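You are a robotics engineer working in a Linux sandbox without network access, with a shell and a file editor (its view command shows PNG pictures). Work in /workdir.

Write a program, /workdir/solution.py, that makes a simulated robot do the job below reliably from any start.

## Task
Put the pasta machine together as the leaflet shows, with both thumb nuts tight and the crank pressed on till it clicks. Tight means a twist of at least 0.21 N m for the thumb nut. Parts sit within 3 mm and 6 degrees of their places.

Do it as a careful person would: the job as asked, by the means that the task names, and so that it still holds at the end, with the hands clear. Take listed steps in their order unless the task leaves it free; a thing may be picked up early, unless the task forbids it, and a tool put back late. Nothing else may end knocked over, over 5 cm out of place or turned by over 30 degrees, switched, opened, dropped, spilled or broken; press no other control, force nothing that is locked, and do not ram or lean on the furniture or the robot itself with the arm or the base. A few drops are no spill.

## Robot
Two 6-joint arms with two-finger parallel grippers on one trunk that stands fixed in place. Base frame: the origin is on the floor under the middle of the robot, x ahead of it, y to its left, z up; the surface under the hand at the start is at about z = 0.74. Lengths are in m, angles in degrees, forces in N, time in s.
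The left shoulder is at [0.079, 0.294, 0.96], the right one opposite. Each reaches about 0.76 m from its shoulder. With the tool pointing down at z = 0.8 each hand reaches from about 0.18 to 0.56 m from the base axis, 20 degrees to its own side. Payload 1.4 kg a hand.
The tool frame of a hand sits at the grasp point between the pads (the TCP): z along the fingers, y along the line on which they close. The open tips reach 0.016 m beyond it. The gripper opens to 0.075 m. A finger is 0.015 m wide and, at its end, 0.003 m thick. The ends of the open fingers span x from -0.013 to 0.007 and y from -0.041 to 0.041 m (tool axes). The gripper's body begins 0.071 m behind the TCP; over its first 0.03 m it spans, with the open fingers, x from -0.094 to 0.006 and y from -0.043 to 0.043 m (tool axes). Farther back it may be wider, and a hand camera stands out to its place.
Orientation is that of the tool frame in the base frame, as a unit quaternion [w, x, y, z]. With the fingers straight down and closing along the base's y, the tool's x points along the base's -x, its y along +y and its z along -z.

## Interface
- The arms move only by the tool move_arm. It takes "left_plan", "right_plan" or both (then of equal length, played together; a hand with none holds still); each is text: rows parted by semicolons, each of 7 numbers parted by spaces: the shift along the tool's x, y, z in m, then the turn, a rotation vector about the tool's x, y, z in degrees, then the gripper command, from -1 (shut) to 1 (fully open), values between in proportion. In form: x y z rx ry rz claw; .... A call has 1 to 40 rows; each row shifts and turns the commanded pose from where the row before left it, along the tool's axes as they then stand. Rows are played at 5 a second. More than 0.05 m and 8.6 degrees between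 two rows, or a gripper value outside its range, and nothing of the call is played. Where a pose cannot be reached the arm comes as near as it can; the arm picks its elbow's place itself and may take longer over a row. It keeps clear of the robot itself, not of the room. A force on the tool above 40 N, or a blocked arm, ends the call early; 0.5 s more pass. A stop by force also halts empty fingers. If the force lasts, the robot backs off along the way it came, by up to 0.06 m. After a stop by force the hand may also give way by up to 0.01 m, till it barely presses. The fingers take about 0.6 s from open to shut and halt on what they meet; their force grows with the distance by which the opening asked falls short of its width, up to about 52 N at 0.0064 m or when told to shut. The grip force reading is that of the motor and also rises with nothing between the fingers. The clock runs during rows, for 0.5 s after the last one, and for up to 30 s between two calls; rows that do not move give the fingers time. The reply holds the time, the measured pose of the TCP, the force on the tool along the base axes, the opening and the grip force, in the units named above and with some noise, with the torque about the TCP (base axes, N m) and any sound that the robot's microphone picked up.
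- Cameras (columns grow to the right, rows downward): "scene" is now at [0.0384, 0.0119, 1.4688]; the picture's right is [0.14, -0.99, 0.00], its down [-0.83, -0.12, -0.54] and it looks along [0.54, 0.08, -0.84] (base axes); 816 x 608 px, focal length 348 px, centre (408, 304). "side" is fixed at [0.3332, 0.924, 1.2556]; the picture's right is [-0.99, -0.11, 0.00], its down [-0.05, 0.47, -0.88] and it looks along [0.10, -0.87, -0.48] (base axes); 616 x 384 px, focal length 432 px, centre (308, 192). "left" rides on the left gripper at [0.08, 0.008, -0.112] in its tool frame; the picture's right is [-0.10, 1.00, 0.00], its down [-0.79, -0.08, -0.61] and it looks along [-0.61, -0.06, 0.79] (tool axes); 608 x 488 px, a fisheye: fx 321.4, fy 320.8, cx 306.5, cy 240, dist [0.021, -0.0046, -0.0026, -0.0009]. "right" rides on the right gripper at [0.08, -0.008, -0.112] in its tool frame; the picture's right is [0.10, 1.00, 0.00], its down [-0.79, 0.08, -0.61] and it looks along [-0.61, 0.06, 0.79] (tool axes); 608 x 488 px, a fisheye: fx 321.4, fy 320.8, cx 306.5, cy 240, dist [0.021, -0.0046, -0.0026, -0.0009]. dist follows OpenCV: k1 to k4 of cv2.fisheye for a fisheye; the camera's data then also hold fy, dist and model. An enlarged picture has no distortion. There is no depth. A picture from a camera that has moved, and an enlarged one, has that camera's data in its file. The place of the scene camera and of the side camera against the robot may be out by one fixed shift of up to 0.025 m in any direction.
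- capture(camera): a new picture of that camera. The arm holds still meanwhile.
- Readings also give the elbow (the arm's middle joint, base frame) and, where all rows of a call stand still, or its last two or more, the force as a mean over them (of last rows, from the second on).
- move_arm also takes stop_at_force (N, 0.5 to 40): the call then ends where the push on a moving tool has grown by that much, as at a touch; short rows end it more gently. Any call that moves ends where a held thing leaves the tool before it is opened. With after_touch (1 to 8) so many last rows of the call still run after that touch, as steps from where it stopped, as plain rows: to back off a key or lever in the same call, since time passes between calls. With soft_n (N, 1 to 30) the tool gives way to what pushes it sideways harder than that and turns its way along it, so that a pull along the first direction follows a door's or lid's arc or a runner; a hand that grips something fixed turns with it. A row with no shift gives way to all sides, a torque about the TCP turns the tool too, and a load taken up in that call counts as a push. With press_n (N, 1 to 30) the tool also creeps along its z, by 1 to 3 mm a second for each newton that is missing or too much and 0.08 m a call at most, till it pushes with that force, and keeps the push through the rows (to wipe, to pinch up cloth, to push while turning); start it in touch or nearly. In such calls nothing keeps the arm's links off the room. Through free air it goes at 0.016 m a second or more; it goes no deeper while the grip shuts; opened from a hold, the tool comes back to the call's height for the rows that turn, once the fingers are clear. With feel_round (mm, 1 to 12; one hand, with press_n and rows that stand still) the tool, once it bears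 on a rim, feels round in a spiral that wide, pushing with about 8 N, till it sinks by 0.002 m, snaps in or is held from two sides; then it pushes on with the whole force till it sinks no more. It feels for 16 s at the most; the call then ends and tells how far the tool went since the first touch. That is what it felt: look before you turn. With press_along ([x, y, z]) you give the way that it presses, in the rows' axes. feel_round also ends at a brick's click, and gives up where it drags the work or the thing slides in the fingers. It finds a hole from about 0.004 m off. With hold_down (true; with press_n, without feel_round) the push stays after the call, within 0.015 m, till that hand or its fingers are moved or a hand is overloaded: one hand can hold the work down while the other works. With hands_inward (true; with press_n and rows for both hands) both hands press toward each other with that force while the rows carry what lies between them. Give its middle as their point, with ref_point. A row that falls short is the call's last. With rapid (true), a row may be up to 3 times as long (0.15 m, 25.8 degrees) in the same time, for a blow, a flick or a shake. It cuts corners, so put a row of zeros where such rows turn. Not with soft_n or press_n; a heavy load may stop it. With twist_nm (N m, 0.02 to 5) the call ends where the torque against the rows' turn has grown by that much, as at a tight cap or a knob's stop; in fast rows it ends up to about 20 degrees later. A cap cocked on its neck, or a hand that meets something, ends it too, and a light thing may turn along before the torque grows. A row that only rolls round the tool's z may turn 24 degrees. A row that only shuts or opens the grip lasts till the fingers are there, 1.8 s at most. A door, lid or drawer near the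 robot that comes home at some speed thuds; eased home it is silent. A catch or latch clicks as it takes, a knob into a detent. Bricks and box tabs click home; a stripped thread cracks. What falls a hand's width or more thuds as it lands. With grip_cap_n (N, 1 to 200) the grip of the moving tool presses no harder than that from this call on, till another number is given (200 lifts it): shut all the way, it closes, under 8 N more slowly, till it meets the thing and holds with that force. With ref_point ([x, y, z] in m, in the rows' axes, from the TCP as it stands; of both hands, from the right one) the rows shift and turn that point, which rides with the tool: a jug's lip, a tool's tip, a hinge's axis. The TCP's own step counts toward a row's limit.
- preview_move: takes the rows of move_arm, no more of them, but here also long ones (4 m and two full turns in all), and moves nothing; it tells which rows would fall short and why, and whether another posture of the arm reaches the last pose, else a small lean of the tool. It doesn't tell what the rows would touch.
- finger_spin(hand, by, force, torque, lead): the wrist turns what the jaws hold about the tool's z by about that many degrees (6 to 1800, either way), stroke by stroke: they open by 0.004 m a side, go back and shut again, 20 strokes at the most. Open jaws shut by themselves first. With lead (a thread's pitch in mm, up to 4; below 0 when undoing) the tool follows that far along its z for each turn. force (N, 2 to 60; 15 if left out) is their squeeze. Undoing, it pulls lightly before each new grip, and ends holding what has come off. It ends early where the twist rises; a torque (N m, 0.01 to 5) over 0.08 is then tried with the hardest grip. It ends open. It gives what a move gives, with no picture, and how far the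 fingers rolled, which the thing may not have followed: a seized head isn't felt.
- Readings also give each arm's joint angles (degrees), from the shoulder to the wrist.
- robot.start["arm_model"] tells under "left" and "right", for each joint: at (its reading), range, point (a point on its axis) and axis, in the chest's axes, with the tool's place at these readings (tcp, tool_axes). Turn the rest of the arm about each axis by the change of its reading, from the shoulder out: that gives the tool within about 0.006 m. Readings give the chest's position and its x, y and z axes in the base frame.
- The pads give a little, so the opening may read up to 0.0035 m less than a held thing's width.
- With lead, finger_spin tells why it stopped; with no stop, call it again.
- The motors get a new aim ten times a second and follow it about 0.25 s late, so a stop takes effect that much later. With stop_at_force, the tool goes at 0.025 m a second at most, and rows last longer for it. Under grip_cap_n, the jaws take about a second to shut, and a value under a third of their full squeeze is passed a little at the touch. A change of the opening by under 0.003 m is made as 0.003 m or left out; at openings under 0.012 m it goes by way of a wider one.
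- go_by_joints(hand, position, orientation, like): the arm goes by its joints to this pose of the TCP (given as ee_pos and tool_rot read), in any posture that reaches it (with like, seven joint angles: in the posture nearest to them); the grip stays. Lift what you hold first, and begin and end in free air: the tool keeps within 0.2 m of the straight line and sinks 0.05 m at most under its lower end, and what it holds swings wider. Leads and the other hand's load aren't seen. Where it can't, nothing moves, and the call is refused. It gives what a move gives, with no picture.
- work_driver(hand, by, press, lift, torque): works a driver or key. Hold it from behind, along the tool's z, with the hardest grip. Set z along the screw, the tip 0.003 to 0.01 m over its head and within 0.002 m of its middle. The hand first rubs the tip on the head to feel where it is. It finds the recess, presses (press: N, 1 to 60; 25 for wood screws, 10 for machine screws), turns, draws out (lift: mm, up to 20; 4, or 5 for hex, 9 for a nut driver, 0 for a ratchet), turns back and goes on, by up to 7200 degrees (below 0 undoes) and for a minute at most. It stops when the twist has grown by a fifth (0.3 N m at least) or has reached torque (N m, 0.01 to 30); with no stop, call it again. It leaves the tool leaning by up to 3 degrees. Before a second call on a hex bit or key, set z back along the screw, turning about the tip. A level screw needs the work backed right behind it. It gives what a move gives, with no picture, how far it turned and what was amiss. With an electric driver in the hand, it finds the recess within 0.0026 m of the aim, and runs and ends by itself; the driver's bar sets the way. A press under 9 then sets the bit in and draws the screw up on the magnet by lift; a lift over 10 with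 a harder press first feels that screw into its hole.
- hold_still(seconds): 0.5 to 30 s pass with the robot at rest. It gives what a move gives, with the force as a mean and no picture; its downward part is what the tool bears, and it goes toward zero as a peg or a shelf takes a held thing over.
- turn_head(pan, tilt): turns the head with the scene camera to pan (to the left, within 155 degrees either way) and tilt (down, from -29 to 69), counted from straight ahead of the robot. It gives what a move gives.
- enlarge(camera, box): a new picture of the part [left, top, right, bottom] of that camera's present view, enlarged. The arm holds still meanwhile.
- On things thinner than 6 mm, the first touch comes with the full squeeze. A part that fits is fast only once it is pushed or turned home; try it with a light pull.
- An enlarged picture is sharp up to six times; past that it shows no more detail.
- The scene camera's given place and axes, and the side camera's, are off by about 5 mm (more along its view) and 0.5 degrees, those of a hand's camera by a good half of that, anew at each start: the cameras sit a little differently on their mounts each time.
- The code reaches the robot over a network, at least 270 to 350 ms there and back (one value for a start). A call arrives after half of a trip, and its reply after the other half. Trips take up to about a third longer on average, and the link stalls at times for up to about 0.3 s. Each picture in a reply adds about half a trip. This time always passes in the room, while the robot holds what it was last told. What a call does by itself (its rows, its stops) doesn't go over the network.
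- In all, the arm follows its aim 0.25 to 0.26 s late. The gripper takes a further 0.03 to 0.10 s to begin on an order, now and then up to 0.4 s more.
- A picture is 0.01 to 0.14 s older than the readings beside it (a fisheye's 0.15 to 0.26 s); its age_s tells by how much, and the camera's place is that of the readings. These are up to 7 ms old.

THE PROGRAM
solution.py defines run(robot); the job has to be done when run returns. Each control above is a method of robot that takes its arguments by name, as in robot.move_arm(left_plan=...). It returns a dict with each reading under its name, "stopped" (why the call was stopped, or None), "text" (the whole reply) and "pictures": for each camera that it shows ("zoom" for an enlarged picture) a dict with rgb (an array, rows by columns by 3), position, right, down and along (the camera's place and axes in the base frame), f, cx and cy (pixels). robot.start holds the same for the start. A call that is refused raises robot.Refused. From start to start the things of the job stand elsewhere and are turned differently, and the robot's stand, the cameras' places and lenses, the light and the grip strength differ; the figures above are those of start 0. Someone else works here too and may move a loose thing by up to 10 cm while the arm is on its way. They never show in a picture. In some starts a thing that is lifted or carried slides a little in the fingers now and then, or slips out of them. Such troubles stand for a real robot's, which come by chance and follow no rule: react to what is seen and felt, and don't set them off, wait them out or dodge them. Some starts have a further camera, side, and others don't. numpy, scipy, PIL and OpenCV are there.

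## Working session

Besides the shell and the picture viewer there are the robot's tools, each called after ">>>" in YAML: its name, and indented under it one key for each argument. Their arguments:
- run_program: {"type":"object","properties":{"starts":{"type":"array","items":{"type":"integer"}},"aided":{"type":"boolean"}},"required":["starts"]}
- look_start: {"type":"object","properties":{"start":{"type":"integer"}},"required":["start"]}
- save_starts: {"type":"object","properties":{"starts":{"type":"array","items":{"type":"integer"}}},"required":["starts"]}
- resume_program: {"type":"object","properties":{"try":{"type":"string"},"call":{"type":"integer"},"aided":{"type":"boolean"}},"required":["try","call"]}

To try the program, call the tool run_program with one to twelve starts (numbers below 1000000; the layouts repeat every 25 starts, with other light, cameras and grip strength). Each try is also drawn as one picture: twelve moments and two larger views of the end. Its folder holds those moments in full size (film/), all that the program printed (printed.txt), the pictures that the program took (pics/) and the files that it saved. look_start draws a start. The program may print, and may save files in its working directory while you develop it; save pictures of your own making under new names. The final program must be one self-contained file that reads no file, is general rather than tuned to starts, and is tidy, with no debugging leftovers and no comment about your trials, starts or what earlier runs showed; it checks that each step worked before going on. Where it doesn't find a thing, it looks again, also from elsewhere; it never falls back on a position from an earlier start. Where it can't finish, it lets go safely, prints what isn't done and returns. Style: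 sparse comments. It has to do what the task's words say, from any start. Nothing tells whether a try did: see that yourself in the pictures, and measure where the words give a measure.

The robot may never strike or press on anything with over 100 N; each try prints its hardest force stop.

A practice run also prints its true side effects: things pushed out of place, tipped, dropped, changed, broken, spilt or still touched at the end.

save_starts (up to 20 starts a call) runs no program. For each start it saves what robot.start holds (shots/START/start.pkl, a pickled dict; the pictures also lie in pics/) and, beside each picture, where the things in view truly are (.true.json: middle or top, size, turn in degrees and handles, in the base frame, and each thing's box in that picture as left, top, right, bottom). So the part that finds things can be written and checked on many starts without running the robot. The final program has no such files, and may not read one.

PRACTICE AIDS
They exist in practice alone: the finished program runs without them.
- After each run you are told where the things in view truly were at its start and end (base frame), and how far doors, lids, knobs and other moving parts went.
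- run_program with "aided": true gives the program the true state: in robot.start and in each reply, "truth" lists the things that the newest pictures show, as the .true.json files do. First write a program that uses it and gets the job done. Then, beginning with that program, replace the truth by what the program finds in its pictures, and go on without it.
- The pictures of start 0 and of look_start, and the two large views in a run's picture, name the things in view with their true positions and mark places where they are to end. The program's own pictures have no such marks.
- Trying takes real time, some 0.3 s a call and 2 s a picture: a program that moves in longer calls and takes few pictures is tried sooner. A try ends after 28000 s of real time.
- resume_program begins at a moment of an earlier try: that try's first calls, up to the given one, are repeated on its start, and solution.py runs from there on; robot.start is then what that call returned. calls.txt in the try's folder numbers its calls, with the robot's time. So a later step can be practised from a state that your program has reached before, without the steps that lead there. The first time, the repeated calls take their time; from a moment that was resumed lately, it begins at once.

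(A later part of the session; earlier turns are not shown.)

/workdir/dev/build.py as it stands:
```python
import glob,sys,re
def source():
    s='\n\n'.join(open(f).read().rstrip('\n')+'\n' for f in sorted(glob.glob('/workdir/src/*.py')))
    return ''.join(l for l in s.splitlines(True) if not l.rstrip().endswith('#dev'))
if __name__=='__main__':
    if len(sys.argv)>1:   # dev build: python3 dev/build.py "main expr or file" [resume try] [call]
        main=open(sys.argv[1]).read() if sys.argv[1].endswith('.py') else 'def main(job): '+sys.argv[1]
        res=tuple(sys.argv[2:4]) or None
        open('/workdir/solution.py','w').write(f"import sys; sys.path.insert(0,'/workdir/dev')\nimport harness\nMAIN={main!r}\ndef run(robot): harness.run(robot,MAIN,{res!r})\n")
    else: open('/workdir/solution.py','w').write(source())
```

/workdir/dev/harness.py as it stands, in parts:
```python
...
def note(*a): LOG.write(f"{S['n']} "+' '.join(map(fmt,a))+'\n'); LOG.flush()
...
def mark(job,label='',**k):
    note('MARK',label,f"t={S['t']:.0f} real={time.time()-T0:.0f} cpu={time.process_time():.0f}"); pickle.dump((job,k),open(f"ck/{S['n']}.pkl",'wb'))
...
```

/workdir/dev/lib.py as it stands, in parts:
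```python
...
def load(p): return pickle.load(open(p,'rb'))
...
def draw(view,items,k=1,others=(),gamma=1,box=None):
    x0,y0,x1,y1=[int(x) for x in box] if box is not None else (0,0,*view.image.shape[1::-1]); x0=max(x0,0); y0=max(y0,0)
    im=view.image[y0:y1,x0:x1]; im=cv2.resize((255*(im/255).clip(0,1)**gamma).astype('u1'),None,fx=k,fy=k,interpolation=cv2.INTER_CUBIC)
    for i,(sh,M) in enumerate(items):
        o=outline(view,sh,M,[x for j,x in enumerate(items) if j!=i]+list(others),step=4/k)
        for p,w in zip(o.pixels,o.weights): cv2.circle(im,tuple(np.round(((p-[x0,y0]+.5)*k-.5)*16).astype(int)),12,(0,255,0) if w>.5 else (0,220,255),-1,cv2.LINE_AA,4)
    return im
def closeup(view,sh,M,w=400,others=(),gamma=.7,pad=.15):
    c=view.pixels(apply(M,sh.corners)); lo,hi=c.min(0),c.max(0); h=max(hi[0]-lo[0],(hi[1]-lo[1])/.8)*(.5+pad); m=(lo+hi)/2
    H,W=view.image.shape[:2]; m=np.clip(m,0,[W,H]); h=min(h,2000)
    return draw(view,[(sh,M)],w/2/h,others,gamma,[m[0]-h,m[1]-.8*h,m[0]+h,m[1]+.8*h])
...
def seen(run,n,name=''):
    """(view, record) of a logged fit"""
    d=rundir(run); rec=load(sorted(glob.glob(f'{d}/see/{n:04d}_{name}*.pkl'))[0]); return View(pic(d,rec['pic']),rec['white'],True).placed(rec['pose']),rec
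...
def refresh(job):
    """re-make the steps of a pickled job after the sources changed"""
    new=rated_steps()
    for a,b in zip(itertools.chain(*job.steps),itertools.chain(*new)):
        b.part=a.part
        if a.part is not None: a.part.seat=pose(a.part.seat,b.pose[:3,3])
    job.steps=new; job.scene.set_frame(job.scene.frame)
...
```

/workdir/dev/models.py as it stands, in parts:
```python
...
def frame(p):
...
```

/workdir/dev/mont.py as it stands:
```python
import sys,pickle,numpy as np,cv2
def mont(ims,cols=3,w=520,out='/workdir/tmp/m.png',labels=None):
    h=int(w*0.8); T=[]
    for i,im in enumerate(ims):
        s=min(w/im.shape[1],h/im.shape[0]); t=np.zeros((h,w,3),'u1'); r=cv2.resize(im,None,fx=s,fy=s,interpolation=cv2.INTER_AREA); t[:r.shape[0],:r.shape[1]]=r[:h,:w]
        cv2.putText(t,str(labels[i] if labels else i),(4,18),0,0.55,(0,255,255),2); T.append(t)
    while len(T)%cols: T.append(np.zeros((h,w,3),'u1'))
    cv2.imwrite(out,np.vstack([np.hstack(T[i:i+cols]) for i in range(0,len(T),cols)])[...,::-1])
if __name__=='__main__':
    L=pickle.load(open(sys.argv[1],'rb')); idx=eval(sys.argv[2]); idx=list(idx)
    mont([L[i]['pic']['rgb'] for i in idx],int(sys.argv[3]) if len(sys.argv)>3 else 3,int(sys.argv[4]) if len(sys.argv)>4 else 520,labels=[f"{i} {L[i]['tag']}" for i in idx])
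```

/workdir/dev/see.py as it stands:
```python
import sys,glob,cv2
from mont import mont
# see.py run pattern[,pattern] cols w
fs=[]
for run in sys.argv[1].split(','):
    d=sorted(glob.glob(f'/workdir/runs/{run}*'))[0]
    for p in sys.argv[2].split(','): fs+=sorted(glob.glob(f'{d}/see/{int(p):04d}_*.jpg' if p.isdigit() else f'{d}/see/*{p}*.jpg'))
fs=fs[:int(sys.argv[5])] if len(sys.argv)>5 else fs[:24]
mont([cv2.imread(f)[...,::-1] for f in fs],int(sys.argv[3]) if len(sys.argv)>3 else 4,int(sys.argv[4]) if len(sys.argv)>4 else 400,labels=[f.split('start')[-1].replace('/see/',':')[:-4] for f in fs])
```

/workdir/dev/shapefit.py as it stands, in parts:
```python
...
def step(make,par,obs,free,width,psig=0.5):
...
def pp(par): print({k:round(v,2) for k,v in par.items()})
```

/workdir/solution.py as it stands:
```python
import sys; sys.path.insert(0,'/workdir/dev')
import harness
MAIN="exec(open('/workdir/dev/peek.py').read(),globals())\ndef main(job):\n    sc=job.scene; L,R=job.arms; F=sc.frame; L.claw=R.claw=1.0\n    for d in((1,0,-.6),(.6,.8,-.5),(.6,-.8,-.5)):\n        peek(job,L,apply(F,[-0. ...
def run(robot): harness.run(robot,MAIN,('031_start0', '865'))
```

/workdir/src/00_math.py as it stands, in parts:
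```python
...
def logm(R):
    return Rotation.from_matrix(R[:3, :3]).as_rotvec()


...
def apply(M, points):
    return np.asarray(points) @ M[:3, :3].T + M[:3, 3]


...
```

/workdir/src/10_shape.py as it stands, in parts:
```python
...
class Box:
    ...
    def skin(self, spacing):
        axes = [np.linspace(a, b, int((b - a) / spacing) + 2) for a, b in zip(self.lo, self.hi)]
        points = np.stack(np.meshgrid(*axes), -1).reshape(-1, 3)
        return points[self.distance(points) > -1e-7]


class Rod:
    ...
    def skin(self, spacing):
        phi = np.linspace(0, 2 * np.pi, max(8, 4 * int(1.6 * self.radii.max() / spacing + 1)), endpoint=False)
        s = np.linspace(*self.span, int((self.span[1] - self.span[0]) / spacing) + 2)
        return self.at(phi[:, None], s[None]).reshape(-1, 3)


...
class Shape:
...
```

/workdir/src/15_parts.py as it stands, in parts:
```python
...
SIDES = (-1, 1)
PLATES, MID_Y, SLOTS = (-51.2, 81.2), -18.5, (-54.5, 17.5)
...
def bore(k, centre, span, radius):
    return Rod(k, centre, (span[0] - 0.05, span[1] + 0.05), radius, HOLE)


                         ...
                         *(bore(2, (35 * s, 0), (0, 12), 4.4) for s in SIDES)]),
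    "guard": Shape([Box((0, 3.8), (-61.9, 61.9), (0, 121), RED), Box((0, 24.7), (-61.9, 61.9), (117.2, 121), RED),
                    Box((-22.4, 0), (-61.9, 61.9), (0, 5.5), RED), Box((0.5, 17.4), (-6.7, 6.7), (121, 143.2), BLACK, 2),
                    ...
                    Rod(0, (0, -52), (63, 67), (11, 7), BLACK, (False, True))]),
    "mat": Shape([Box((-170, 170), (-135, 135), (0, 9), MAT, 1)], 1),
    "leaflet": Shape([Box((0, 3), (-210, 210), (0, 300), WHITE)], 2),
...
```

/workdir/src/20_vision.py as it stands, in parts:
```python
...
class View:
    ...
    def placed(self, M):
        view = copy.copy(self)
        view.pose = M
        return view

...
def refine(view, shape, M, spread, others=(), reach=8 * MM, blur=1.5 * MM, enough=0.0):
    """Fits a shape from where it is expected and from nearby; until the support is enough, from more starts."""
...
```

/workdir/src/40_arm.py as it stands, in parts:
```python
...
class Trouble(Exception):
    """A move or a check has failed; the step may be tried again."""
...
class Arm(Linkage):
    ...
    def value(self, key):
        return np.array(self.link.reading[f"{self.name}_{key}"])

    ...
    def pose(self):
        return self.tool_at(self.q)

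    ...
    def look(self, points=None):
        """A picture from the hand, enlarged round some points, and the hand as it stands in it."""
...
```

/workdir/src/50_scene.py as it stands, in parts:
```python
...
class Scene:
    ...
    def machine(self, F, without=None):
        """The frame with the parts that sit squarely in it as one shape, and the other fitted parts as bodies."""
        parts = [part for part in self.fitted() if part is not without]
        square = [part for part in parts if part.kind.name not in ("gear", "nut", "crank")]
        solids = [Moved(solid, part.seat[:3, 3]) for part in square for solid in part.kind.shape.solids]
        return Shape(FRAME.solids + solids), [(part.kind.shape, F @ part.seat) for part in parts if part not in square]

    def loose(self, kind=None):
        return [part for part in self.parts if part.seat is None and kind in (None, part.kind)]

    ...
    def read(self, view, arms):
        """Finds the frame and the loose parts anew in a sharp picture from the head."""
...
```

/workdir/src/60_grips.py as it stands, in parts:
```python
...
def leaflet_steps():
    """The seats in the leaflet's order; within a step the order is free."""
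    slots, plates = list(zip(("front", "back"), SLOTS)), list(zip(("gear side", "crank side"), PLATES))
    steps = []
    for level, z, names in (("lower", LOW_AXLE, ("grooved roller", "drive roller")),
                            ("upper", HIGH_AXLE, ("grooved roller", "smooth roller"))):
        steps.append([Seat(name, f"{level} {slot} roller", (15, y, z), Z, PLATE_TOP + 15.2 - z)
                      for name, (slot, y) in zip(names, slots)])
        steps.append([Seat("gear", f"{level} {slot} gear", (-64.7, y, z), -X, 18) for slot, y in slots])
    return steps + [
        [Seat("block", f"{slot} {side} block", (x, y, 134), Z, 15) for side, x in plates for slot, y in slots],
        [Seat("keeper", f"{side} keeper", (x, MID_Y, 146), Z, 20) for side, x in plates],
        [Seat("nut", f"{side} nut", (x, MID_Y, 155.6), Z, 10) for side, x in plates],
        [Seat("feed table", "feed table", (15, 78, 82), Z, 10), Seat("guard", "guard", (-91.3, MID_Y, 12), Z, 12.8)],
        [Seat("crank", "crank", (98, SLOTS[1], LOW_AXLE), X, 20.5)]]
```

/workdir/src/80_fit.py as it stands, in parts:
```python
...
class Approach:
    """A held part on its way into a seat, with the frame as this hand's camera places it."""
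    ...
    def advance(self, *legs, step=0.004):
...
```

View /workdir/tmp/m.png

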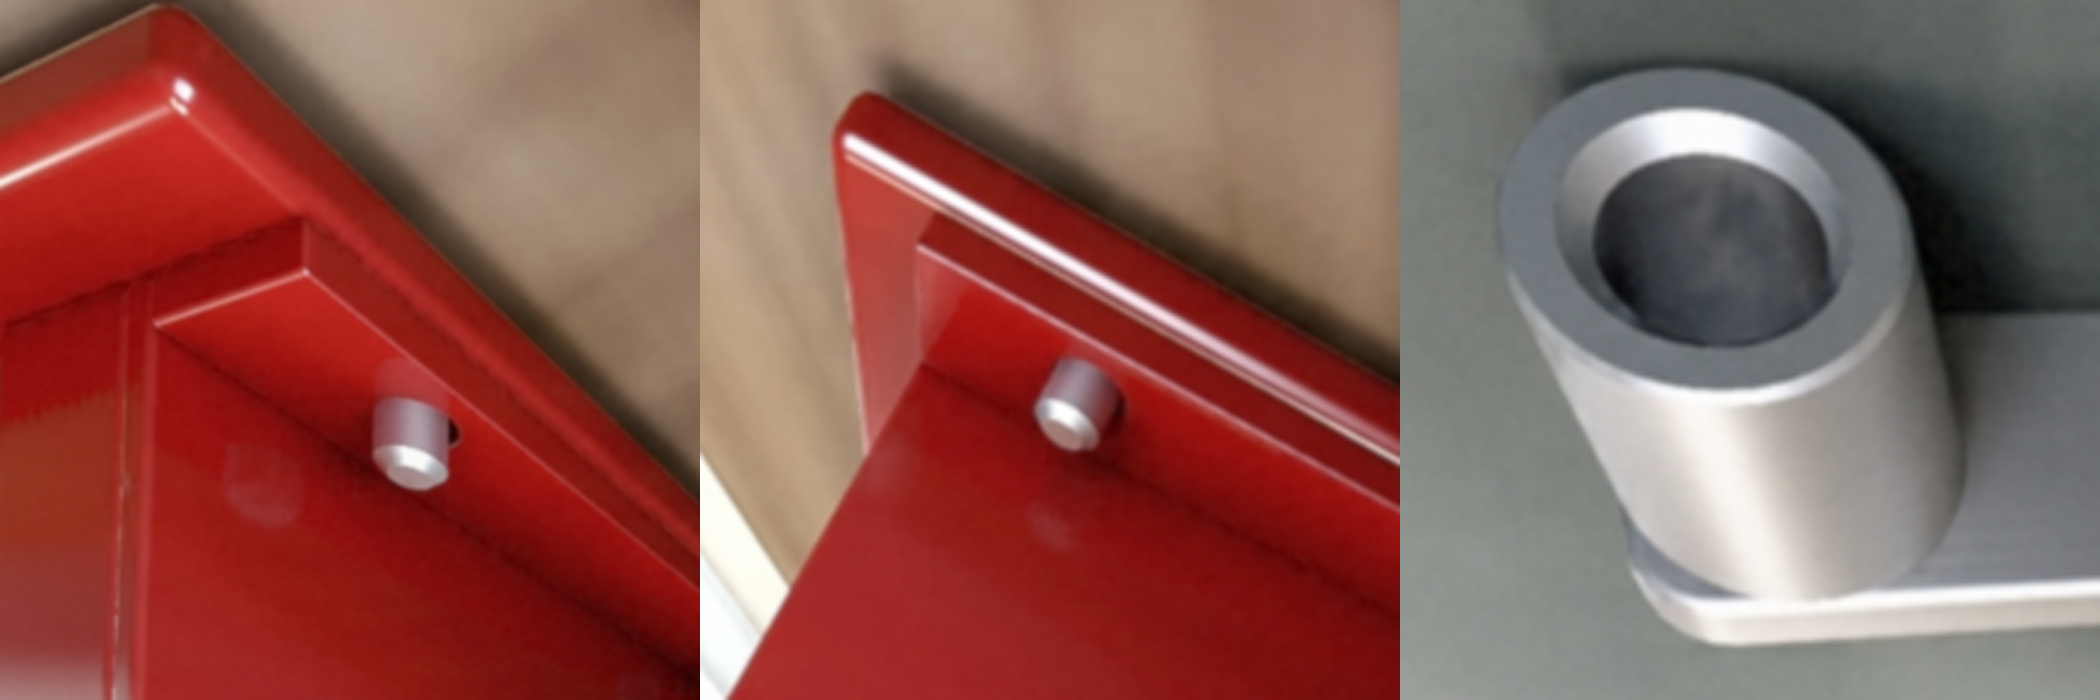

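```bash
cd /workdir/dev; cat shapefit.py fit_guard.py; cat ../src/10_shape.py | sed -n 1,75p
```

```text
"""joint fit of shape parameters and poses; obs = [view, M, spread, others, anchor]"""
from lib import *
from scipy.spatial import cKDTree
def step(make,par,obs,free,width,psig=0.5):
    sh=make(par); shs=[make({**par,k:par[k]+0.003}) for k in free]; nf=len(free)
    H=np.eye(nf)/psig**2; g=np.zeros(nf); blocks=[]; sup=[]
    for v,M,spread,others,anchor in obs:
        scale=v.scale(apply(M,sh.middle)); w_=max(width*MM,0.9/scale,sh.roughness); lv=max(0,int(np.log2(w_*scale/1.2))); v=v.halved(lv); s_=w_*scale/2**lv
        o=outline(v,sh,M,others,step=3)
        if len(o.points)<8: blocks.append(None); sup.append(0); continue
        eye=apply(inv(M),v.pose[:3,3]); sp=np.clip(3/v.scale(apply(M,sh.middle)),sh.size/70,sh.size/12)
        raw=sh.edges(eye,sp)[0]; idx=cKDTree(raw).query(o.points)[1]; Js=[]
        for s2 in shs:
            r2=s2.edges(eye,sp)[0]; p2=r2[idx] if len(r2)==len(raw) else o.points
            Js.append(np.clip(((v.pixels(apply(M,p2))-o.pixels)*o.normals).sum(1)/0.003,-40,40))
        A=np.array([((v.pixels(apply(nudged(M,sh.middle,e*1e-5),o.points))-o.pixels)*o.normals).sum(1)/1e-5 for e in np.eye(6)]).T
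        off,w=edge_candidates(v,o,int(3*s_)+2); r=w*np.exp(-off**2/2/s_**2); S=r.sum(1); R=(r*off).sum(1)/(S+1e-9); W=S/(S+0.15)/s_**2*0.3*o.weights; B=np.array(Js).T.reshape(len(S),nf)
        sup.append(round(float(np.average(r.max(1),weights=o.weights)),2)); pr=np.diag((np.array(spread)*([MM]*3+[np.pi/180]*3))**-2.)
        away=np.r_[apply(M,sh.middle)-apply(anchor,sh.middle),logm(M@inv(anchor))]
        Hi=np.linalg.inv(A.T@(A*W[:,None])+pr); Hab=A.T@(B*W[:,None]); ga=A.T@(W*R)-pr@away
        H+=B.T@(B*W[:,None])-Hab.T@Hi@Hab; g+=B.T@(W*R)-Hab.T@Hi@ga; blocks.append((Hi,Hab,ga))
    d=np.linalg.solve(H,g) if nf else np.zeros(0)
    for k,x in zip(free,d): par[k]=float(par[k]+1.3*x)
    for o,b in zip(obs,blocks):
        if b: o[1]=nudged(o[1],sh.middle,1.3*b[0]@(b[2]-b[1]@d))
    return sup
def show(make,par,obs,cols=4,w=480,labels=None): mont([closeup(o[0],make(par),o[1],w,o[3]) for o in obs],cols,w,labels=labels)
def pp(par): print({k:round(v,2) for k,v in par.items()})
from shapefit import *
def guard(p):
    t,w,H,d=p['t'],p['w'],p['H'],p['d']
    return Shape([Box((0,t),(-w,w),(0,H),RED,.5),Box((0,d),(-w,w),(H-t,H),RED,.5),Box((-p['f'],0),(-w,w),(0,p['ft']),RED,.5),Box((p['k0'],p['k1']),(-p['kw'],p['kw']),(H,p['kh']),BLACK,2),
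      *(Box((0,d),((w-t)*s,w*s),(0,H),RED,.5) for s in SIDES),*(bore(2,(-p['hx'],p['hy']*s),(0,p['ft']),p['hr']) for s in SIDES)])
par={k:v*1.024 for k,v in dict(t=3.7,w=60.3,H=118.5,d=24.2,f=21.7,ft=5.7,k0=.4,k1=17.1,kw=6.5,kh=140,hx=12.5,hy=40,hr=4.4).items()}
obs=[]
for n in (0,1,2,3,5,6,9,11,12,13,14,16,17,18,19,20,21,22,24):
    sc=load(f'../data/scene{n}.pkl'); g=sc.loose(KINDS['guard'])[0]; v=View(mosaic(n)[1],sc.white).placed(sc.eye); sh=guard(par)
    px=v.pixels(g.middle)[0]; v=v.cropped(px,260); R=pose(g.pose)
    eye=sc.eye[:3,3]; M=shift((g.middle-eye)*.024)@g.pose; M=shift(apply(M,g.kind.shape.middle)-apply(M,sh.middle))@M
    M[2,3]+=MAT_Z-apply(M,sh.skin())[:,2].min()
    obs.append([v,M,(9,9,.1,1,1,5),sc.bodies(g),M.copy()])
v,rec=seen('023',432); M=rec['items'][0][1]; obs.append([v,M,(9,9,1,.5,.5,5),rec['others'],shift(0,0,MAT_Z-M[2,3])@M])
for w in(2,1.5,1): sup=step(guard,par,obs,[],w)
for w in(1.5,1.2,1,1,.7,.7,.5,.5,.3,.3,.3): sup=step(guard,par,obs,list(par),w)
print(sup); pp(par); print([round((apply(o[1],guard(par).skin())[:,2].min()-MAT_Z)*1e3,1) for o in obs]); print(apply(obs[-1][1],guard(par).middle),apply(obs[0][1],guard(par).middle))
show(guard,par,[obs[i] for i in(0,1,3,9,13,-1)],3,600)
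# ---------------------------------------------------------------- solids

RED, BRASS, BLACK, STEEL, WOOD, CREAM, WHITE, HOLE, MAT, HAND, OTHER = range(11)


class Box:
    def __init__(self, xs, ys, zs, material, fillet=0.8):
        self.lo, self.hi = np.sort(np.array([xs, ys, zs], float) * MM, axis=1).T
        self.material, self.fillet = material, fillet * MM

    def cast(self, eye, rays):
        a, b = (self.lo - eye) / rays, (self.hi - eye) / rays
        near = np.minimum(a, b)
        t = near.max(1)
        return np.where((t < np.maximum(a, b).min(1)) & (t > 0), t, np.inf), np.eye(3)[near.argmax(1)]

    def distance(self, points):
        d = np.maximum(self.lo - points, points - self.hi)
        return np.linalg.norm(np.maximum(d, 0), axis=1) + np.minimum(d.max(1), 0)

    def edges(self, eye, spacing):
        lo, hi, r = self.lo, self.hi, self.fillet
        for k, (si, sj) in itertools.product(range(3), itertools.product((-1, 1), repeat=2)):
            i, j = (k + 1) % 3, (k + 2) % 3
            p = np.zeros(3)
            p[i], p[j] = (hi if si > 0 else lo)[i], (hi if sj > 0 else lo)[j]
            u, v = si * (eye[i] - p[i]), sj * (eye[j] - p[j])
            length = hi[k] - lo[k] - 2 * r
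            if (u < 0 and v < 0) or length < spacing / 2:
                continue
            out = (0.707, 0.707) if u > 0 and v > 0 else np.abs([v, u]) / np.hypot(u, v)
            p[i] += si * r * (out[0] - 1)
            p[j] += sj * r * (out[1] - 1)
            n = int(np.ceil(length / spacing))
            points = np.tile(p, (n, 1))
            points[:, k] = lo[k] + r + length * (np.arange(n) + 0.5) / n
            yield points, np.tile(np.eye(3)[k], (n, 1))

    def skin(self, spacing):
        axes = [np.linspace(a, b, int((b - a) / spacing) + 2) for a, b in zip(self.lo, self.hi)]
        points = np.stack(np.meshgrid(*axes), -1).reshape(-1, 3)
        return points[self.distance(points) > -1e-7]


class Rod:
    """A cylinder or cone along axis k; centre gives the two other coordinates in cyclic order."""

    def __init__(self, k, centre, span, radius, material, rims=(True, True)):
        self.k, self.i, self.j = k, (k + 1) % 3, (k + 2) % 3
        self.centre, self.span = np.array(centre, float) * MM, np.array(span, float) * MM
        self.radii = np.broadcast_to(radius, 2) * MM
        self.slope = (self.radii[1] - self.radii[0]) / (self.span[1] - self.span[0])
        self.material, self.rims = material, rims
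        self.order = [self.i, self.j, k]
        self.back = np.argsort(self.order)
        r = self.radii.max()
        self.lo = np.r_[self.centre - r, self.span[0]][self.back]
        self.hi = np.r_[self.centre + r, self.span[1]][self.back]

    def local(self, points):
        return points[..., self.order] - np.r_[self.centre, 0]

    def at(self, phi, s):
        r = self.radii[0] + self.slope * (s - self.span[0])
        phi, s, r = np.broadcast_arrays(phi, s, r)
        points = np.stack([self.centre[0] + r * np.cos(phi), self.centre[1] + r * np.sin(phi), s], -1)
        return points[..., self.back]

    def cast(self, eye, rays):
        o, d, m = self.local(eye), rays[:, self.order], self.slope
        r = self.radii[0] + m * (o[2] - self.span[0])
        a = d[:, 0] ** 2 + d[:, 1] ** 2 - (m * d[:, 2]) ** 2
        b = d[:, 0] * o[0] + d[:, 1] * o[1] - r * m * d[:, 2]
        root = b * b - a * (o[0] ** 2 + o[1] ** 2 - r * r)
        t = (-b - np.sqrt(np.maximum(root, 0))) / a
```

```bash
cd /workdir/dev; cat > fit_last.py <<'EOF'
from shapefit import *
job,_=load('../runs/031_start0/ck/865.pkl'); sc=job.scene
def guard(p):
    t,w,H,d=p['t'],p['w'],p['H'],p['d']
    return Shape([Box((0,t),(-w,w),(0,H),RED,.5),Box((0,d),(-w,w),(H-t,H),RED,.5),Box((-p['f'],0),(-w,w),(0,p['ft']),RED,.5),Box((p['k0'],p['k1']),(-p['kw'],p['kw']),(H,p['kh']),BLACK,2),
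      *(Box((0,d),((w-t)*s,w*s),(0,H),RED,.5) for s in SIDES)])
par=dict(t=3.8,w=61.9,H=121,d=24.7,f=22.4,ft=5.5,k0=.5,k1=17.4,kw=6.7,kh=143.2)
g=[p for p in sc.parts if p.kind.name=='guard'][0]; obs=[]; Fs=[]
for run,n,name in(('032',868,'foot'),('032',871,'foot'),('032',874,'foot'),('031',865,'seated')):
    v,rec=seen(run,n,name); m,oth=sc.machine(sc.frame,g); hand=rec['others'][:1]
    f=refine(v,m,sc.frame,(3,3,3,.5,.5,1),hand+[g.body]+oth,6*MM,1.2*MM,.5); print(n,f.support,(f.pose-sc.frame)[:3,3]/MM); Fs.append(f.pose)
    v=v.placed(inv(f.pose)@v.pose); obs.append([v,g.seat.copy(),(.7,.7,.05,.1,.1,.7),[(s,inv(f.pose)@M) for s,M in hand]+[(m,UPRIGHT)],g.seat.copy()])
for w in(1.5,1.2,1,1,.7,.7,.5,.5,.3,.3,.3): sup=step(guard,par,obs,list(par),w)
print(sup); pp(par); print([o[1][:3,3]/MM for o in obs]); gobs,gpar=obs,par
def crank(p):
    L,a,b,r,R=p['L'],p['a'],p['b'],p['r'],p['R']
    return Shape([Rod(0,(0,0),(0,a),p['hub'],STEEL),bore(0,(0,0),(0,2),p['bore']),Box((a,b),(-r,r),(-L,0),STEEL,.5),*(Rod(0,(0,z),(a,b),r,STEEL) for z in(0,-L)),
      Rod(0,(0,-L),(b,p['c']),(p['r0'],R),BLACK,(False,False)),Rod(0,(0,-L),(p['c'],p['d']),R,BLACK,(False,False)),Rod(0,(0,-L),(p['d'],p['e']),(R,p['r1']),BLACK,(False,True))])
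par=dict(L=52,a=20.3,b=25,r=11,R=11,hub=10.9,bore=7.5,c=29,d=63,e=67,r0=8,r1=7); c=sc.loose()[0]; obs=[]
for n in(879,882,885,888):
    v,rec=seen('032',n,'crank'); f=refine(v,c.kind.shape,c.pose,(6,6,3,2,2,5),rec['others'],12*MM,1.5*MM,.5); print(n,f.support,(f.pose-c.pose)[:3,3]/MM,gap(f.pose,c.pose)[1], (apply(f.pose,c.kind.shape.skin())[:,2].min()-MAT_Z)/MM)
    A=f.pose.copy(); A[2,3]=MAT_Z+.011; obs.append([v,f.pose,(4,4,1,2,2,3),rec['others'],A])
for w in(1.5,1.2,1,1,.7,.7,.5,.5,.3,.3,.3,.3,.3): sup=step(crank,par,obs,list(par),w)
print(sup); pp(par)
ims=[closeup(o[0],guard(gpar),o[1],480,o[3]) for o in gobs]+[closeup(o[0],crank(par),o[1],480,o[3]) for o in obs]
for n in(891,894,897):
    v,rec=seen('032',n,'tip'); m,oth=sc.machine(sc.frame); f=refine(v,m,sc.frame,(3,3,3,.5,.5,1),rec['others']+oth,6*MM,1.2*MM,.5); print(n,f.support,(f.pose-sc.frame)[:3,3]/MM)
    ims.append(draw(v,[(m,f.pose)],.8,rec['others'],.7))
mont(ims,4,480)
EOF
rm -f ../tmp/m.png; python3 fit_last.py
```

```text
868 0.47736330106548985 [-2.2746 -1.8792  0.1251]
871 0.5395053912653236 [-2.1735 -2.3324 -0.7765]
874 0.6830711113959435 [-2.0206  0.8993  1.518 ]
865 0.4970961464643603 [-1.3419  1.3025 -0.1362]
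[0.64, 0.6, 0.65, 0.75]
{'t': 4.73, 'w': 62.53, 'H': 121.03, 'd': 24.63, 'f': 23.18, 'ft': 6.11, 'k0': 0.06, 'k1': 16.11, 'kw': 6.87, 'kh': 143.45}
[array([-93.046 , -18.2724,  12.014 ]), array([-93.287 , -18.2874,  11.9886]), array([-92.1955, -18.2561,  11.991 ]), array([-91.3699, -18.5663,  11.994 ])]
879 0.48978036253714063 [-0.8733  1.6285 -2.9344] 1.3568772262821476 -3.1889614568907376
882 0.48483842809925753 [-2.7743 -1.9734 -4.1115] 3.621675159880087 -5.689728453672549
885 0.48028699660187146 [-1.5531 -0.7938 -1.848 ] 3.3233640761992906 -4.633294598187621
888 0.412323464237017 [-0.8452 -2.6993 -1.0747] 2.0246368237586263 -1.6424821864778893
[0.53, 0.49, 0.62, 0.48]
{'L': 51.16, 'a': 20.64, 'b': 25.01, 'r': 10.76, 'R': 10.69, 'hub': 10.62, 'bore': 7.7, 'c': 29.83, 'd': 63.88, 'e': 68.48, 'r0': 7.66, 'r1': 6.24}
891 0.45838108569236363 [ 2.8554  2.1299 -4.675 ]
894 0.36308550121092703 [ 0.7898  1.9532 -2.7058]
897 0.5963179345162465 [-0.8346  3.0787  2.0786]
```

View /workdir/tmp/m.png

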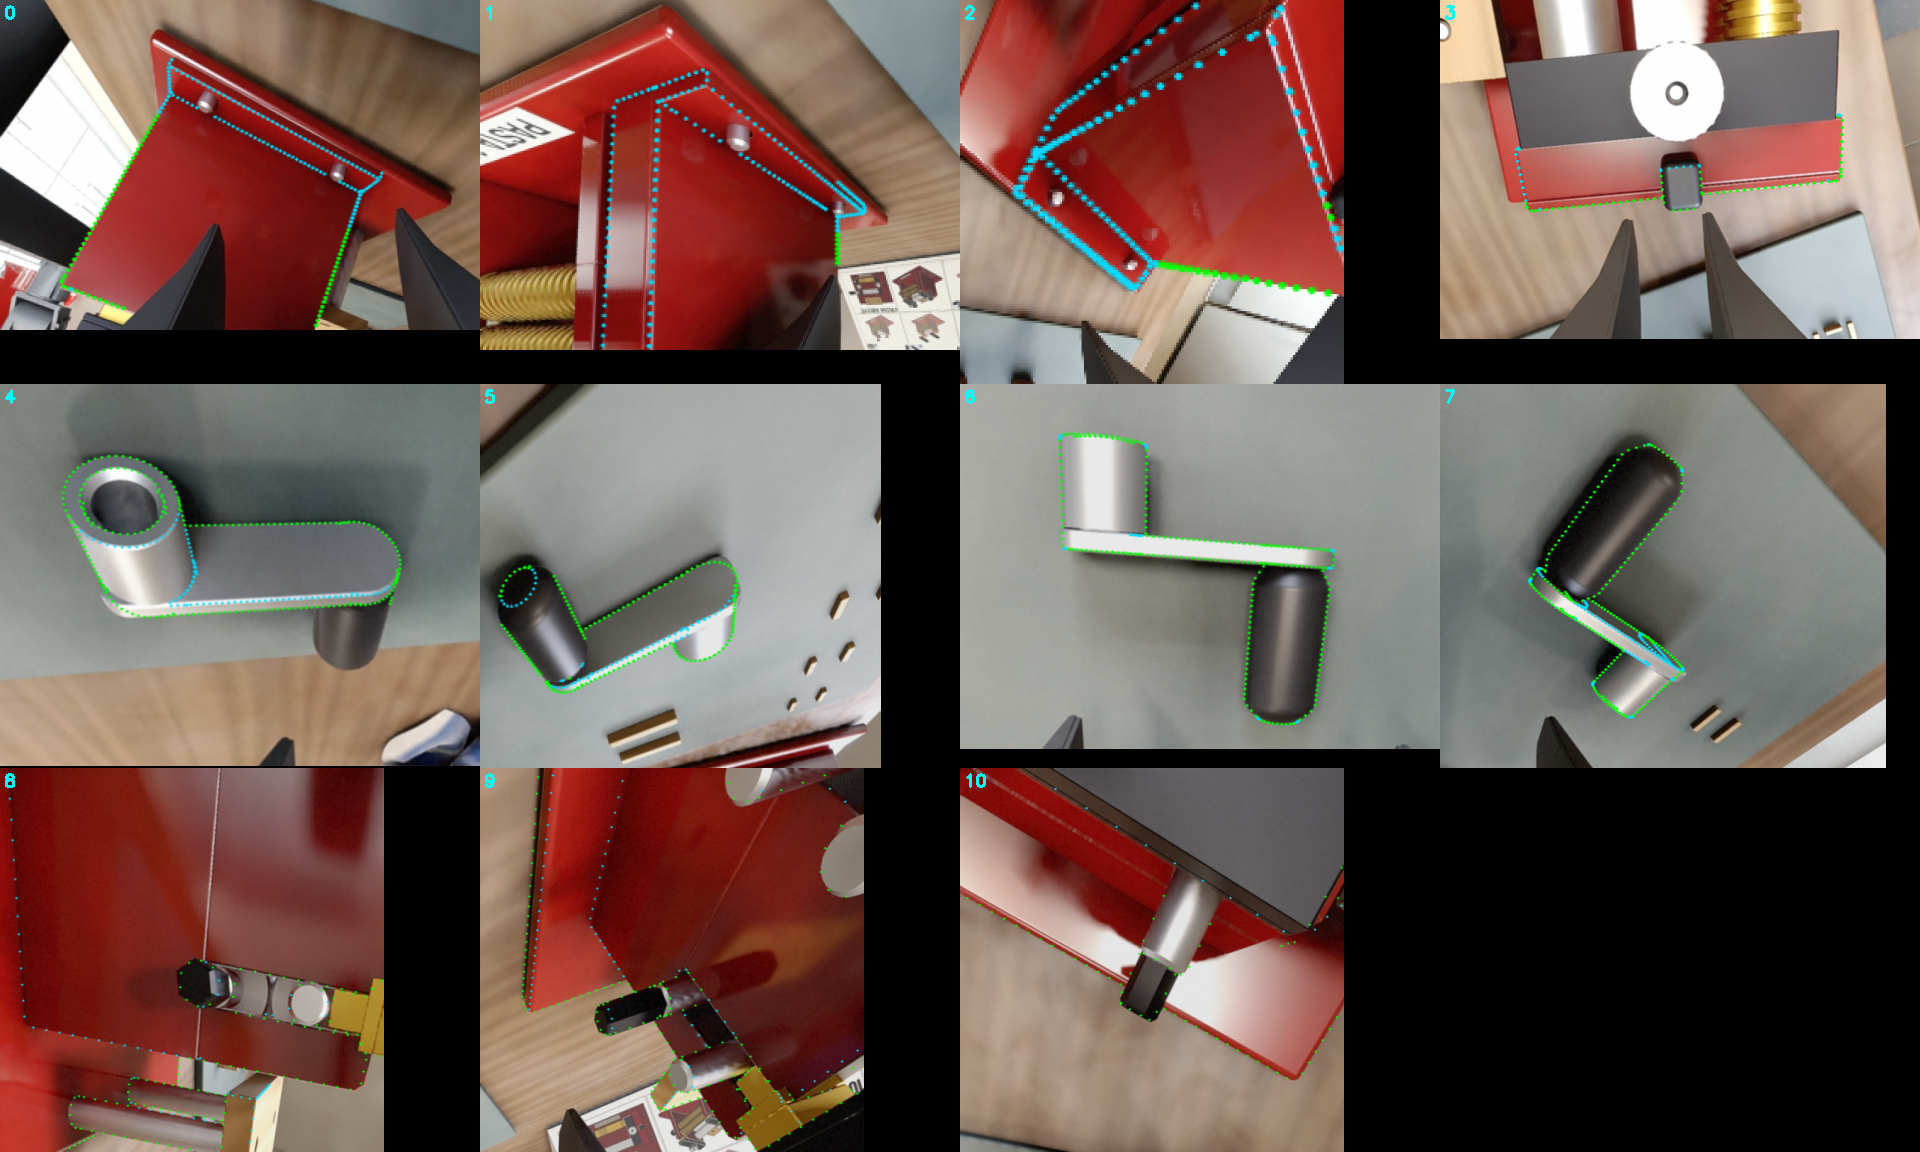

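```bash
cd /workdir; python3 - <<'EOF'
import re
s=open('src/15_parts.py').read()
a=s.index('    "guard": Shape'); b=s.index('    "mat": Shape')
s=s[:a]+'''    "guard": Shape([Box((0, 4), (-62.6, 62.6), (0, 121), RED), Box((0, 24.7), (-62.6, 62.6), (117, 121), RED),
                    Box((-22.6, 0), (-62.6, 62.6), (0, 6), RED), Box((0.3, 16.8), (-6.8, 6.8), (121, 143.4), BLACK, 2),
                    *(Box((0, 24.7), (58.6 * s, 62.6 * s), (0, 121), RED) for s in SIDES),
                    *(bore(2, (-12.8, 40 * s), (0, 6), 4.8) for s in SIDES)]),
    "crank": Shape([Rod(0, (0, 0), (0, 20.9), 10.8, STEEL), bore(0, (0, 0), (0, 2), 7.8),
                    Box((20.9, 25.4), (-11, 11), (-52, 0), STEEL, 0.5),
                    *(Rod(0, (0, z), (20.9, 25.4), 11, STEEL) for z in (0, -52)),
                    Rod(0, (0, -52), (25.4, 30.2), (7.8, 10.9), BLACK, (False, False)),
                    Rod(0, (0, -52), (30.2, 64.8), 10.9, BLACK, (False, False)),
                    Rod(0, (0, -52), (64.8, 69.4), (10.9, 6.4), BLACK, (False, True))]),
'''+s[b:]
open('src/15_parts.py','w').write(s)
s=open('src/60_grips.py').read(); s=s.replace('(-91.3, MID_Y, 12)','(-91.8, MID_Y, 12)'); open('src/60_grips.py','w').write(s)
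EOF
cat > dev/m3.py <<'EOF'
def main(job):
    refresh(job)
    def feed(self,pecks=0):
        arm=self.arm
        for d in(17,12,7,2,-3,-8,-14):
            r=self.advance((d*MM,)); note('feed',d,r[0]/MM,r[1]/MM,np.degrees(logm(inv(self.frame)@arm.pose@arm.load.pose@inv(self.place))),arm.value('ft_force')@self.frame[:3,:3],arm.opening/MM)
            if d in(12,2,-14): self.look(); mark(job,'fed',approach=self)
        raise Trouble('stop')
    Approach.feed=feed
    job.advance(job.steps[8])
EOF
python3 dev/build.py dev/m3.py 032_start0 898
```

```text
(no output)
```

>>> resume_program:
  try: "032_start0"
  call: 898

```text
start 0: the program ran to its end; ended at 1737 s after 26 calls; force stops 0; side effects: pm crank is still touched; picture: runs/033_start0/film.png
truly, at the start (base frame, m): pasta machine frame middle [0.523, 0.063, 0.823], turned -84.0 degrees; drive roller middle [0.452, 0.382, 0.769], turned 1.0 degrees; smooth roller middle [0.514, 0.39, 0.769], turned 1.0 degrees; grooved roller middle [0.576, 0.391, 0.769], turned 1.0 degrees; grooved roller middle [0.638, 0.392, 0.769], turned 1.0 degrees; gear middle [0.372, 0.493, 0.764], turned 1.0 degrees; gear middle [0.373, 0.441, 0.764], turned 1.0 degrees; gear middle [0.374, 0.389, 0.764], turned 1.0 degrees; gear middle [0.375, 0.337, 0.764], turned 1.0 degrees; bearing block middle [0.562, -0.267, 0.763], turned -104.0 degrees; bearing block middle [0.412, -0.158, 0.763], turned 140.0 degrees; bearing block middle [0.34, -0.199, 0.763], turned 123.0 degrees; bearing block middle [0.35, -0.097, 0.754], turned 16.0 degrees; keeper bar middle [0.611, -0.121, 0.756], turned -117.0 degrees; keeper bar middle [0.674, -0.321, 0.756], turned 156.0 degrees; feed table middle [0.482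, -0.18, 0.763], turned -90.0 degrees
truly, at the end (base frame, m): pasta machine frame middle [0.429, 0.077, 0.823], turned -106.0 degrees; drive roller middle [0.44, 0.052, 0.82], turned -16.0 degrees; smooth roller middle [0.442, 0.059, 0.851], turned 165.0 degrees; grooved roller middle [0.373, 0.076, 0.82], turned -16.0 degrees; grooved roller middle [0.372, 0.077, 0.851], turned -16.0 degrees; gear middle [0.394, 0.154, 0.85], turned -16.0 degrees; bearing block middle [0.46, 0.122, 0.872], turned -106.0 degrees; bearing block middle [0.355, 0.014, 0.872], turned 74.0 degrees; bearing block middle [0.424, -0.005, 0.872], turned 74.0 degrees; bearing block middle [0.391, 0.141, 0.872], turned -106.0 degrees; keeper bar middle [0.39, 0.005, 0.889], turned -106.0 degrees; keeper bar middle [0.426, 0.131, 0.889], turned 74.0 degrees; feed table middle [0.499, 0.041, 0.829], turned -106.0 degrees; gear guard middle [0.436, 0.168, 0.824], turned -106.0 degrees; thumb nut middle [0.425, 0.131, 0.904], turned -97.0 degrees; thumb nut middle [0.389, 0.004, 0.904], turned 175.0 degrees
recent call last):
  File "/workdir/dev/harness.py", line 48, in run
    try: g['main'](job)
         ~~~~~~~~~^^^^^
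  File "<string>", line 10, in main
  File "/workdir/src/90_job.py", line 53, in advance
    return self.carry(part, start, leg, seat, goal)
           ~~~~~~~~~~^^^^^^^^^^^^^^^^^^^^^^^^^^^^^^
  File "/workdir/src/90_job.py", line 37, in carry
    self.mount(arm, seat, goal.best(leg.hold))
    ~~~~~~~~~~^^^^^^^^^^^^^^^^^^^^^^^^^^^^^^^^
  File "/workdir/src/80_fit.py", line 118, in mount
    approach.thread() if seat.kind.name == "nut" else approach.feed()
                                                      ~~~~~~~~~~~~~^^
  File "<string>", line 8, in feed
lib.Trouble: stop
```

```bash
cd /workdir; cat runs/033*/log.txt | cut -c1-200; tail -22 runs/033*/raw.txt | cut -c1-200;  rm -f tmp/m.png; python3 dev/see.py 033 spot,aim 4 480
```

```text
898 plan crank [0.47 -0.32 0.76] 1.59 (1 9) False
901 SEE spot crank 0.38 0.48 [-2.96 -1.23 -5.72] 3.02
903 at grip [0.50 -0.00 -0.78] [0.92 0.02 0.38 -1.06 0.08 0.97]
904 gripped 20.40 22.00 [0.09 -0.07 0.46]
906 lifted 20.40 [0.91 -0.75 0.45 -0.70 -0.05 1.20] [5.50 -0.10 -2.90]
906 MARK taken t=1698 real=66 cpu=5
910 SEE held crank 0.49 [-1.80 1.94 1.49] [-2.47 1.48 -0.77]
910 SEE aim 0.43 [-0.68 3.29 -1.62] [0.42 -0.04 0.67]
913 hover 26.36 [0.00 -0.17 0.26] [0.82 0.66 -0.97 -0.34 0.06 0.82]
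914 SEE held crank 0.49 [0.37 -0.22 -0.66] [-0.07 0.83 0.36]
914 SEE aim 0.40 [-0.34 -0.88 0.05] [-0.01 0.05 0.02]
914 MARK hover t=1711 real=91 cpu=14
915 feed 17 21.73 [0.00 0.54 0.53] [-0.16 -0.60 -0.05] [-0.04 3.52 -0.29] 20.40
916 feed 12 13.58 [0.00 -0.14 -0.45] [0.15 -0.54 0.12] [2.58 -2.92 -0.69] 20.40
917 SEE held crank 0.48 [-0.28 0.00 -1.01] [-1.27 -2.69 0.04]
917 SEE aim 0.40 [0.65 0.12 0.12] [0.01 -0.09 0.10]
917 MARK fed t=1719 real=111 cpu=18
918 feed 7 8.91 [0.00 -0.24 1.25] [-0.07 0.02 -0.18] [1.71 -0.57 0.71] 20.40
919 feed 2 7.87 [0.00 -0.16 1.14] [-0.23 -0.67 -0.27] [0.25 3.60 1.00] 20.40
920 SEE held crank 0.49 [-0.67 0.29 0.31] [-0.65 -2.25 -0.21]
920 SEE aim 0.42 [0.06 0.61 0.30] [0.01 -0.03 -0.02]
920 MARK fed t=1726 real=137 cpu=23
921 feed -3 6.36 [0.00 -0.84 0.50] [0.04 -1.22 0.24] [6.27 -3.56 -0.45] 20.60
922 feed -8 5.66 [0.00 -1.32 0.31] [-0.33 -1.86 0.51] [6.95 -3.06 1.05] 20.60
923 feed -14 4.55 [0.00 -1.35 0.33] [-0.50 -2.72 0.74] [-0.84 6.41 0.69] 20.60
924 SEE held crank 0.49 [0.15 -0.07 -0.97] [-1.03 -1.46 -0.22]
924 SEE aim 0.38 [-0.18 1.12 0.58] [0.02 -0.01 -0.07]
924 MARK fed t=1737 real=176 cpu=27
924 Traceback (most recent call last):
  File "/workdir/dev/harness.py", line 48, in run
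    try: g['main'](job)
         ~~~~~~~~~^^^^^
  File "<string>", line 10, in main
  File "/workdir/src/90_job.py", line 53, in advance
    return self.carry(part, start, leg, seat, goal)
           ~~~~~~~~~~^^^^^^^^^^^^^^^^^^^^^^^^^^^^^^
  File "/workdir/src/90_job.py", line 37, in carry
    self.mount(arm, seat, goal.best(leg.hold))
    ~~~~~~~~~~^^^^^^^^^^^^^^^^^^^^^^^^^^^^^^^^
  File "/workdir/src/80_fit.py", line 118, in mount
    approach.thread() if seat.kind.name == "nut" else approach.feed()
                                                      ~~~~~~~~~~~~~^^
  File "<string>", line 8, in feed
lib.Trouble: stop

924 end
924 mem 187
903 move_arm {'right_plan': 3} | time=1694.2 right joints allow a turn about the tool's z of=[220.0, -20.0]
904 move_arm {'right_plan': 1} | time=1695.5 left_mean force=[-0.09, 0.47, -0.04] right_mean force=[0.41, -0.55, 0.63] right joints allow a turn about the tool's z of=[220.0, -20.0]
905 move_arm {'right_plan': 3} | time=1697.0 right joints allow a turn about the tool's z of=[220.0, -20.0]
906 move_arm {'right_plan': 1} | time=1698.1 right joints allow a turn about the tool's z of=[220.0, -20.0]
907 move_arm {'right_plan': 6} | time=1700.3 right joints allow a turn about the tool's z of=[170.0, -70.0]
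908 move_arm {'right_plan': 1} | time=1701.4 right joints allow a turn about the tool's z of=[170.0, -70.0]
909 move_arm {'right_plan': 1} | time=1702.5 right joints allow a turn about the tool's z of=[170.0, -70.0]
910 enlarge {'camera': 1, 'box': [259, 132, 490, 347]} | 2.31 times; it has an f, cx and cy of its own=
911 move_arm {'right_plan': 2} | time=1708.3 right joints allow a turn about the tool's z of=[170.0, -70.0]
912 move_arm {'right_plan': 3} | time=1709.8 right joints allow a turn about the tool's z of=[170.0, -70.0]
913 move_arm {'right_plan': 1} | time=1710.9 right joints allow a turn about the tool's z of=[170.0, -70.0]
914 enlarge {'camera': 1, 'box': [260, 135, 500, 373]} | 2.13 times; it has an f, cx and cy of its own=
915 move_arm {'right_plan': 3} | time=1717.4 right joints allow a turn about the tool's z of=[170.0, -70.0]
916 move_arm {'right_plan': 3} | time=1718.9 right joints allow a turn about the tool's z of=[170.0, -70.0]
917 enlarge {'camera': 1, 'box': [260, 135, 506, 372]} | 2.08 times; it has an f, cx and cy of its own=
918 move_arm {'right_plan': 2} | time=1725.2 right joints allow a turn about the tool's z of=[170.0, -70.0]
919 move_arm {'right_plan': 2} | time=1726.5 right joints allow a turn about the tool's z of=[170.0, -70.0]
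920 enlarge {'camera': 1, 'box': [259, 134, 513, 376]} | 1.98 times; it has an f, cx and cy of its own=
921 move_arm {'right_plan': 3} | time=1733.0 right joints allow a turn about the tool's z of=[160.0, -70.0]
922 move_arm {'right_plan': 4} | time=1734.6 right joints allow a turn about the tool's z of=[160.0, -70.0]
923 move_arm {'right_plan': 5} | time=1736.6 right joints allow a turn about the tool's z of=[160.0, -70.0]
924 enlarge {'camera': 1, 'box': [259, 135, 521, 379]} | 1.89 times; it has an f, cx and cy of its own=
```

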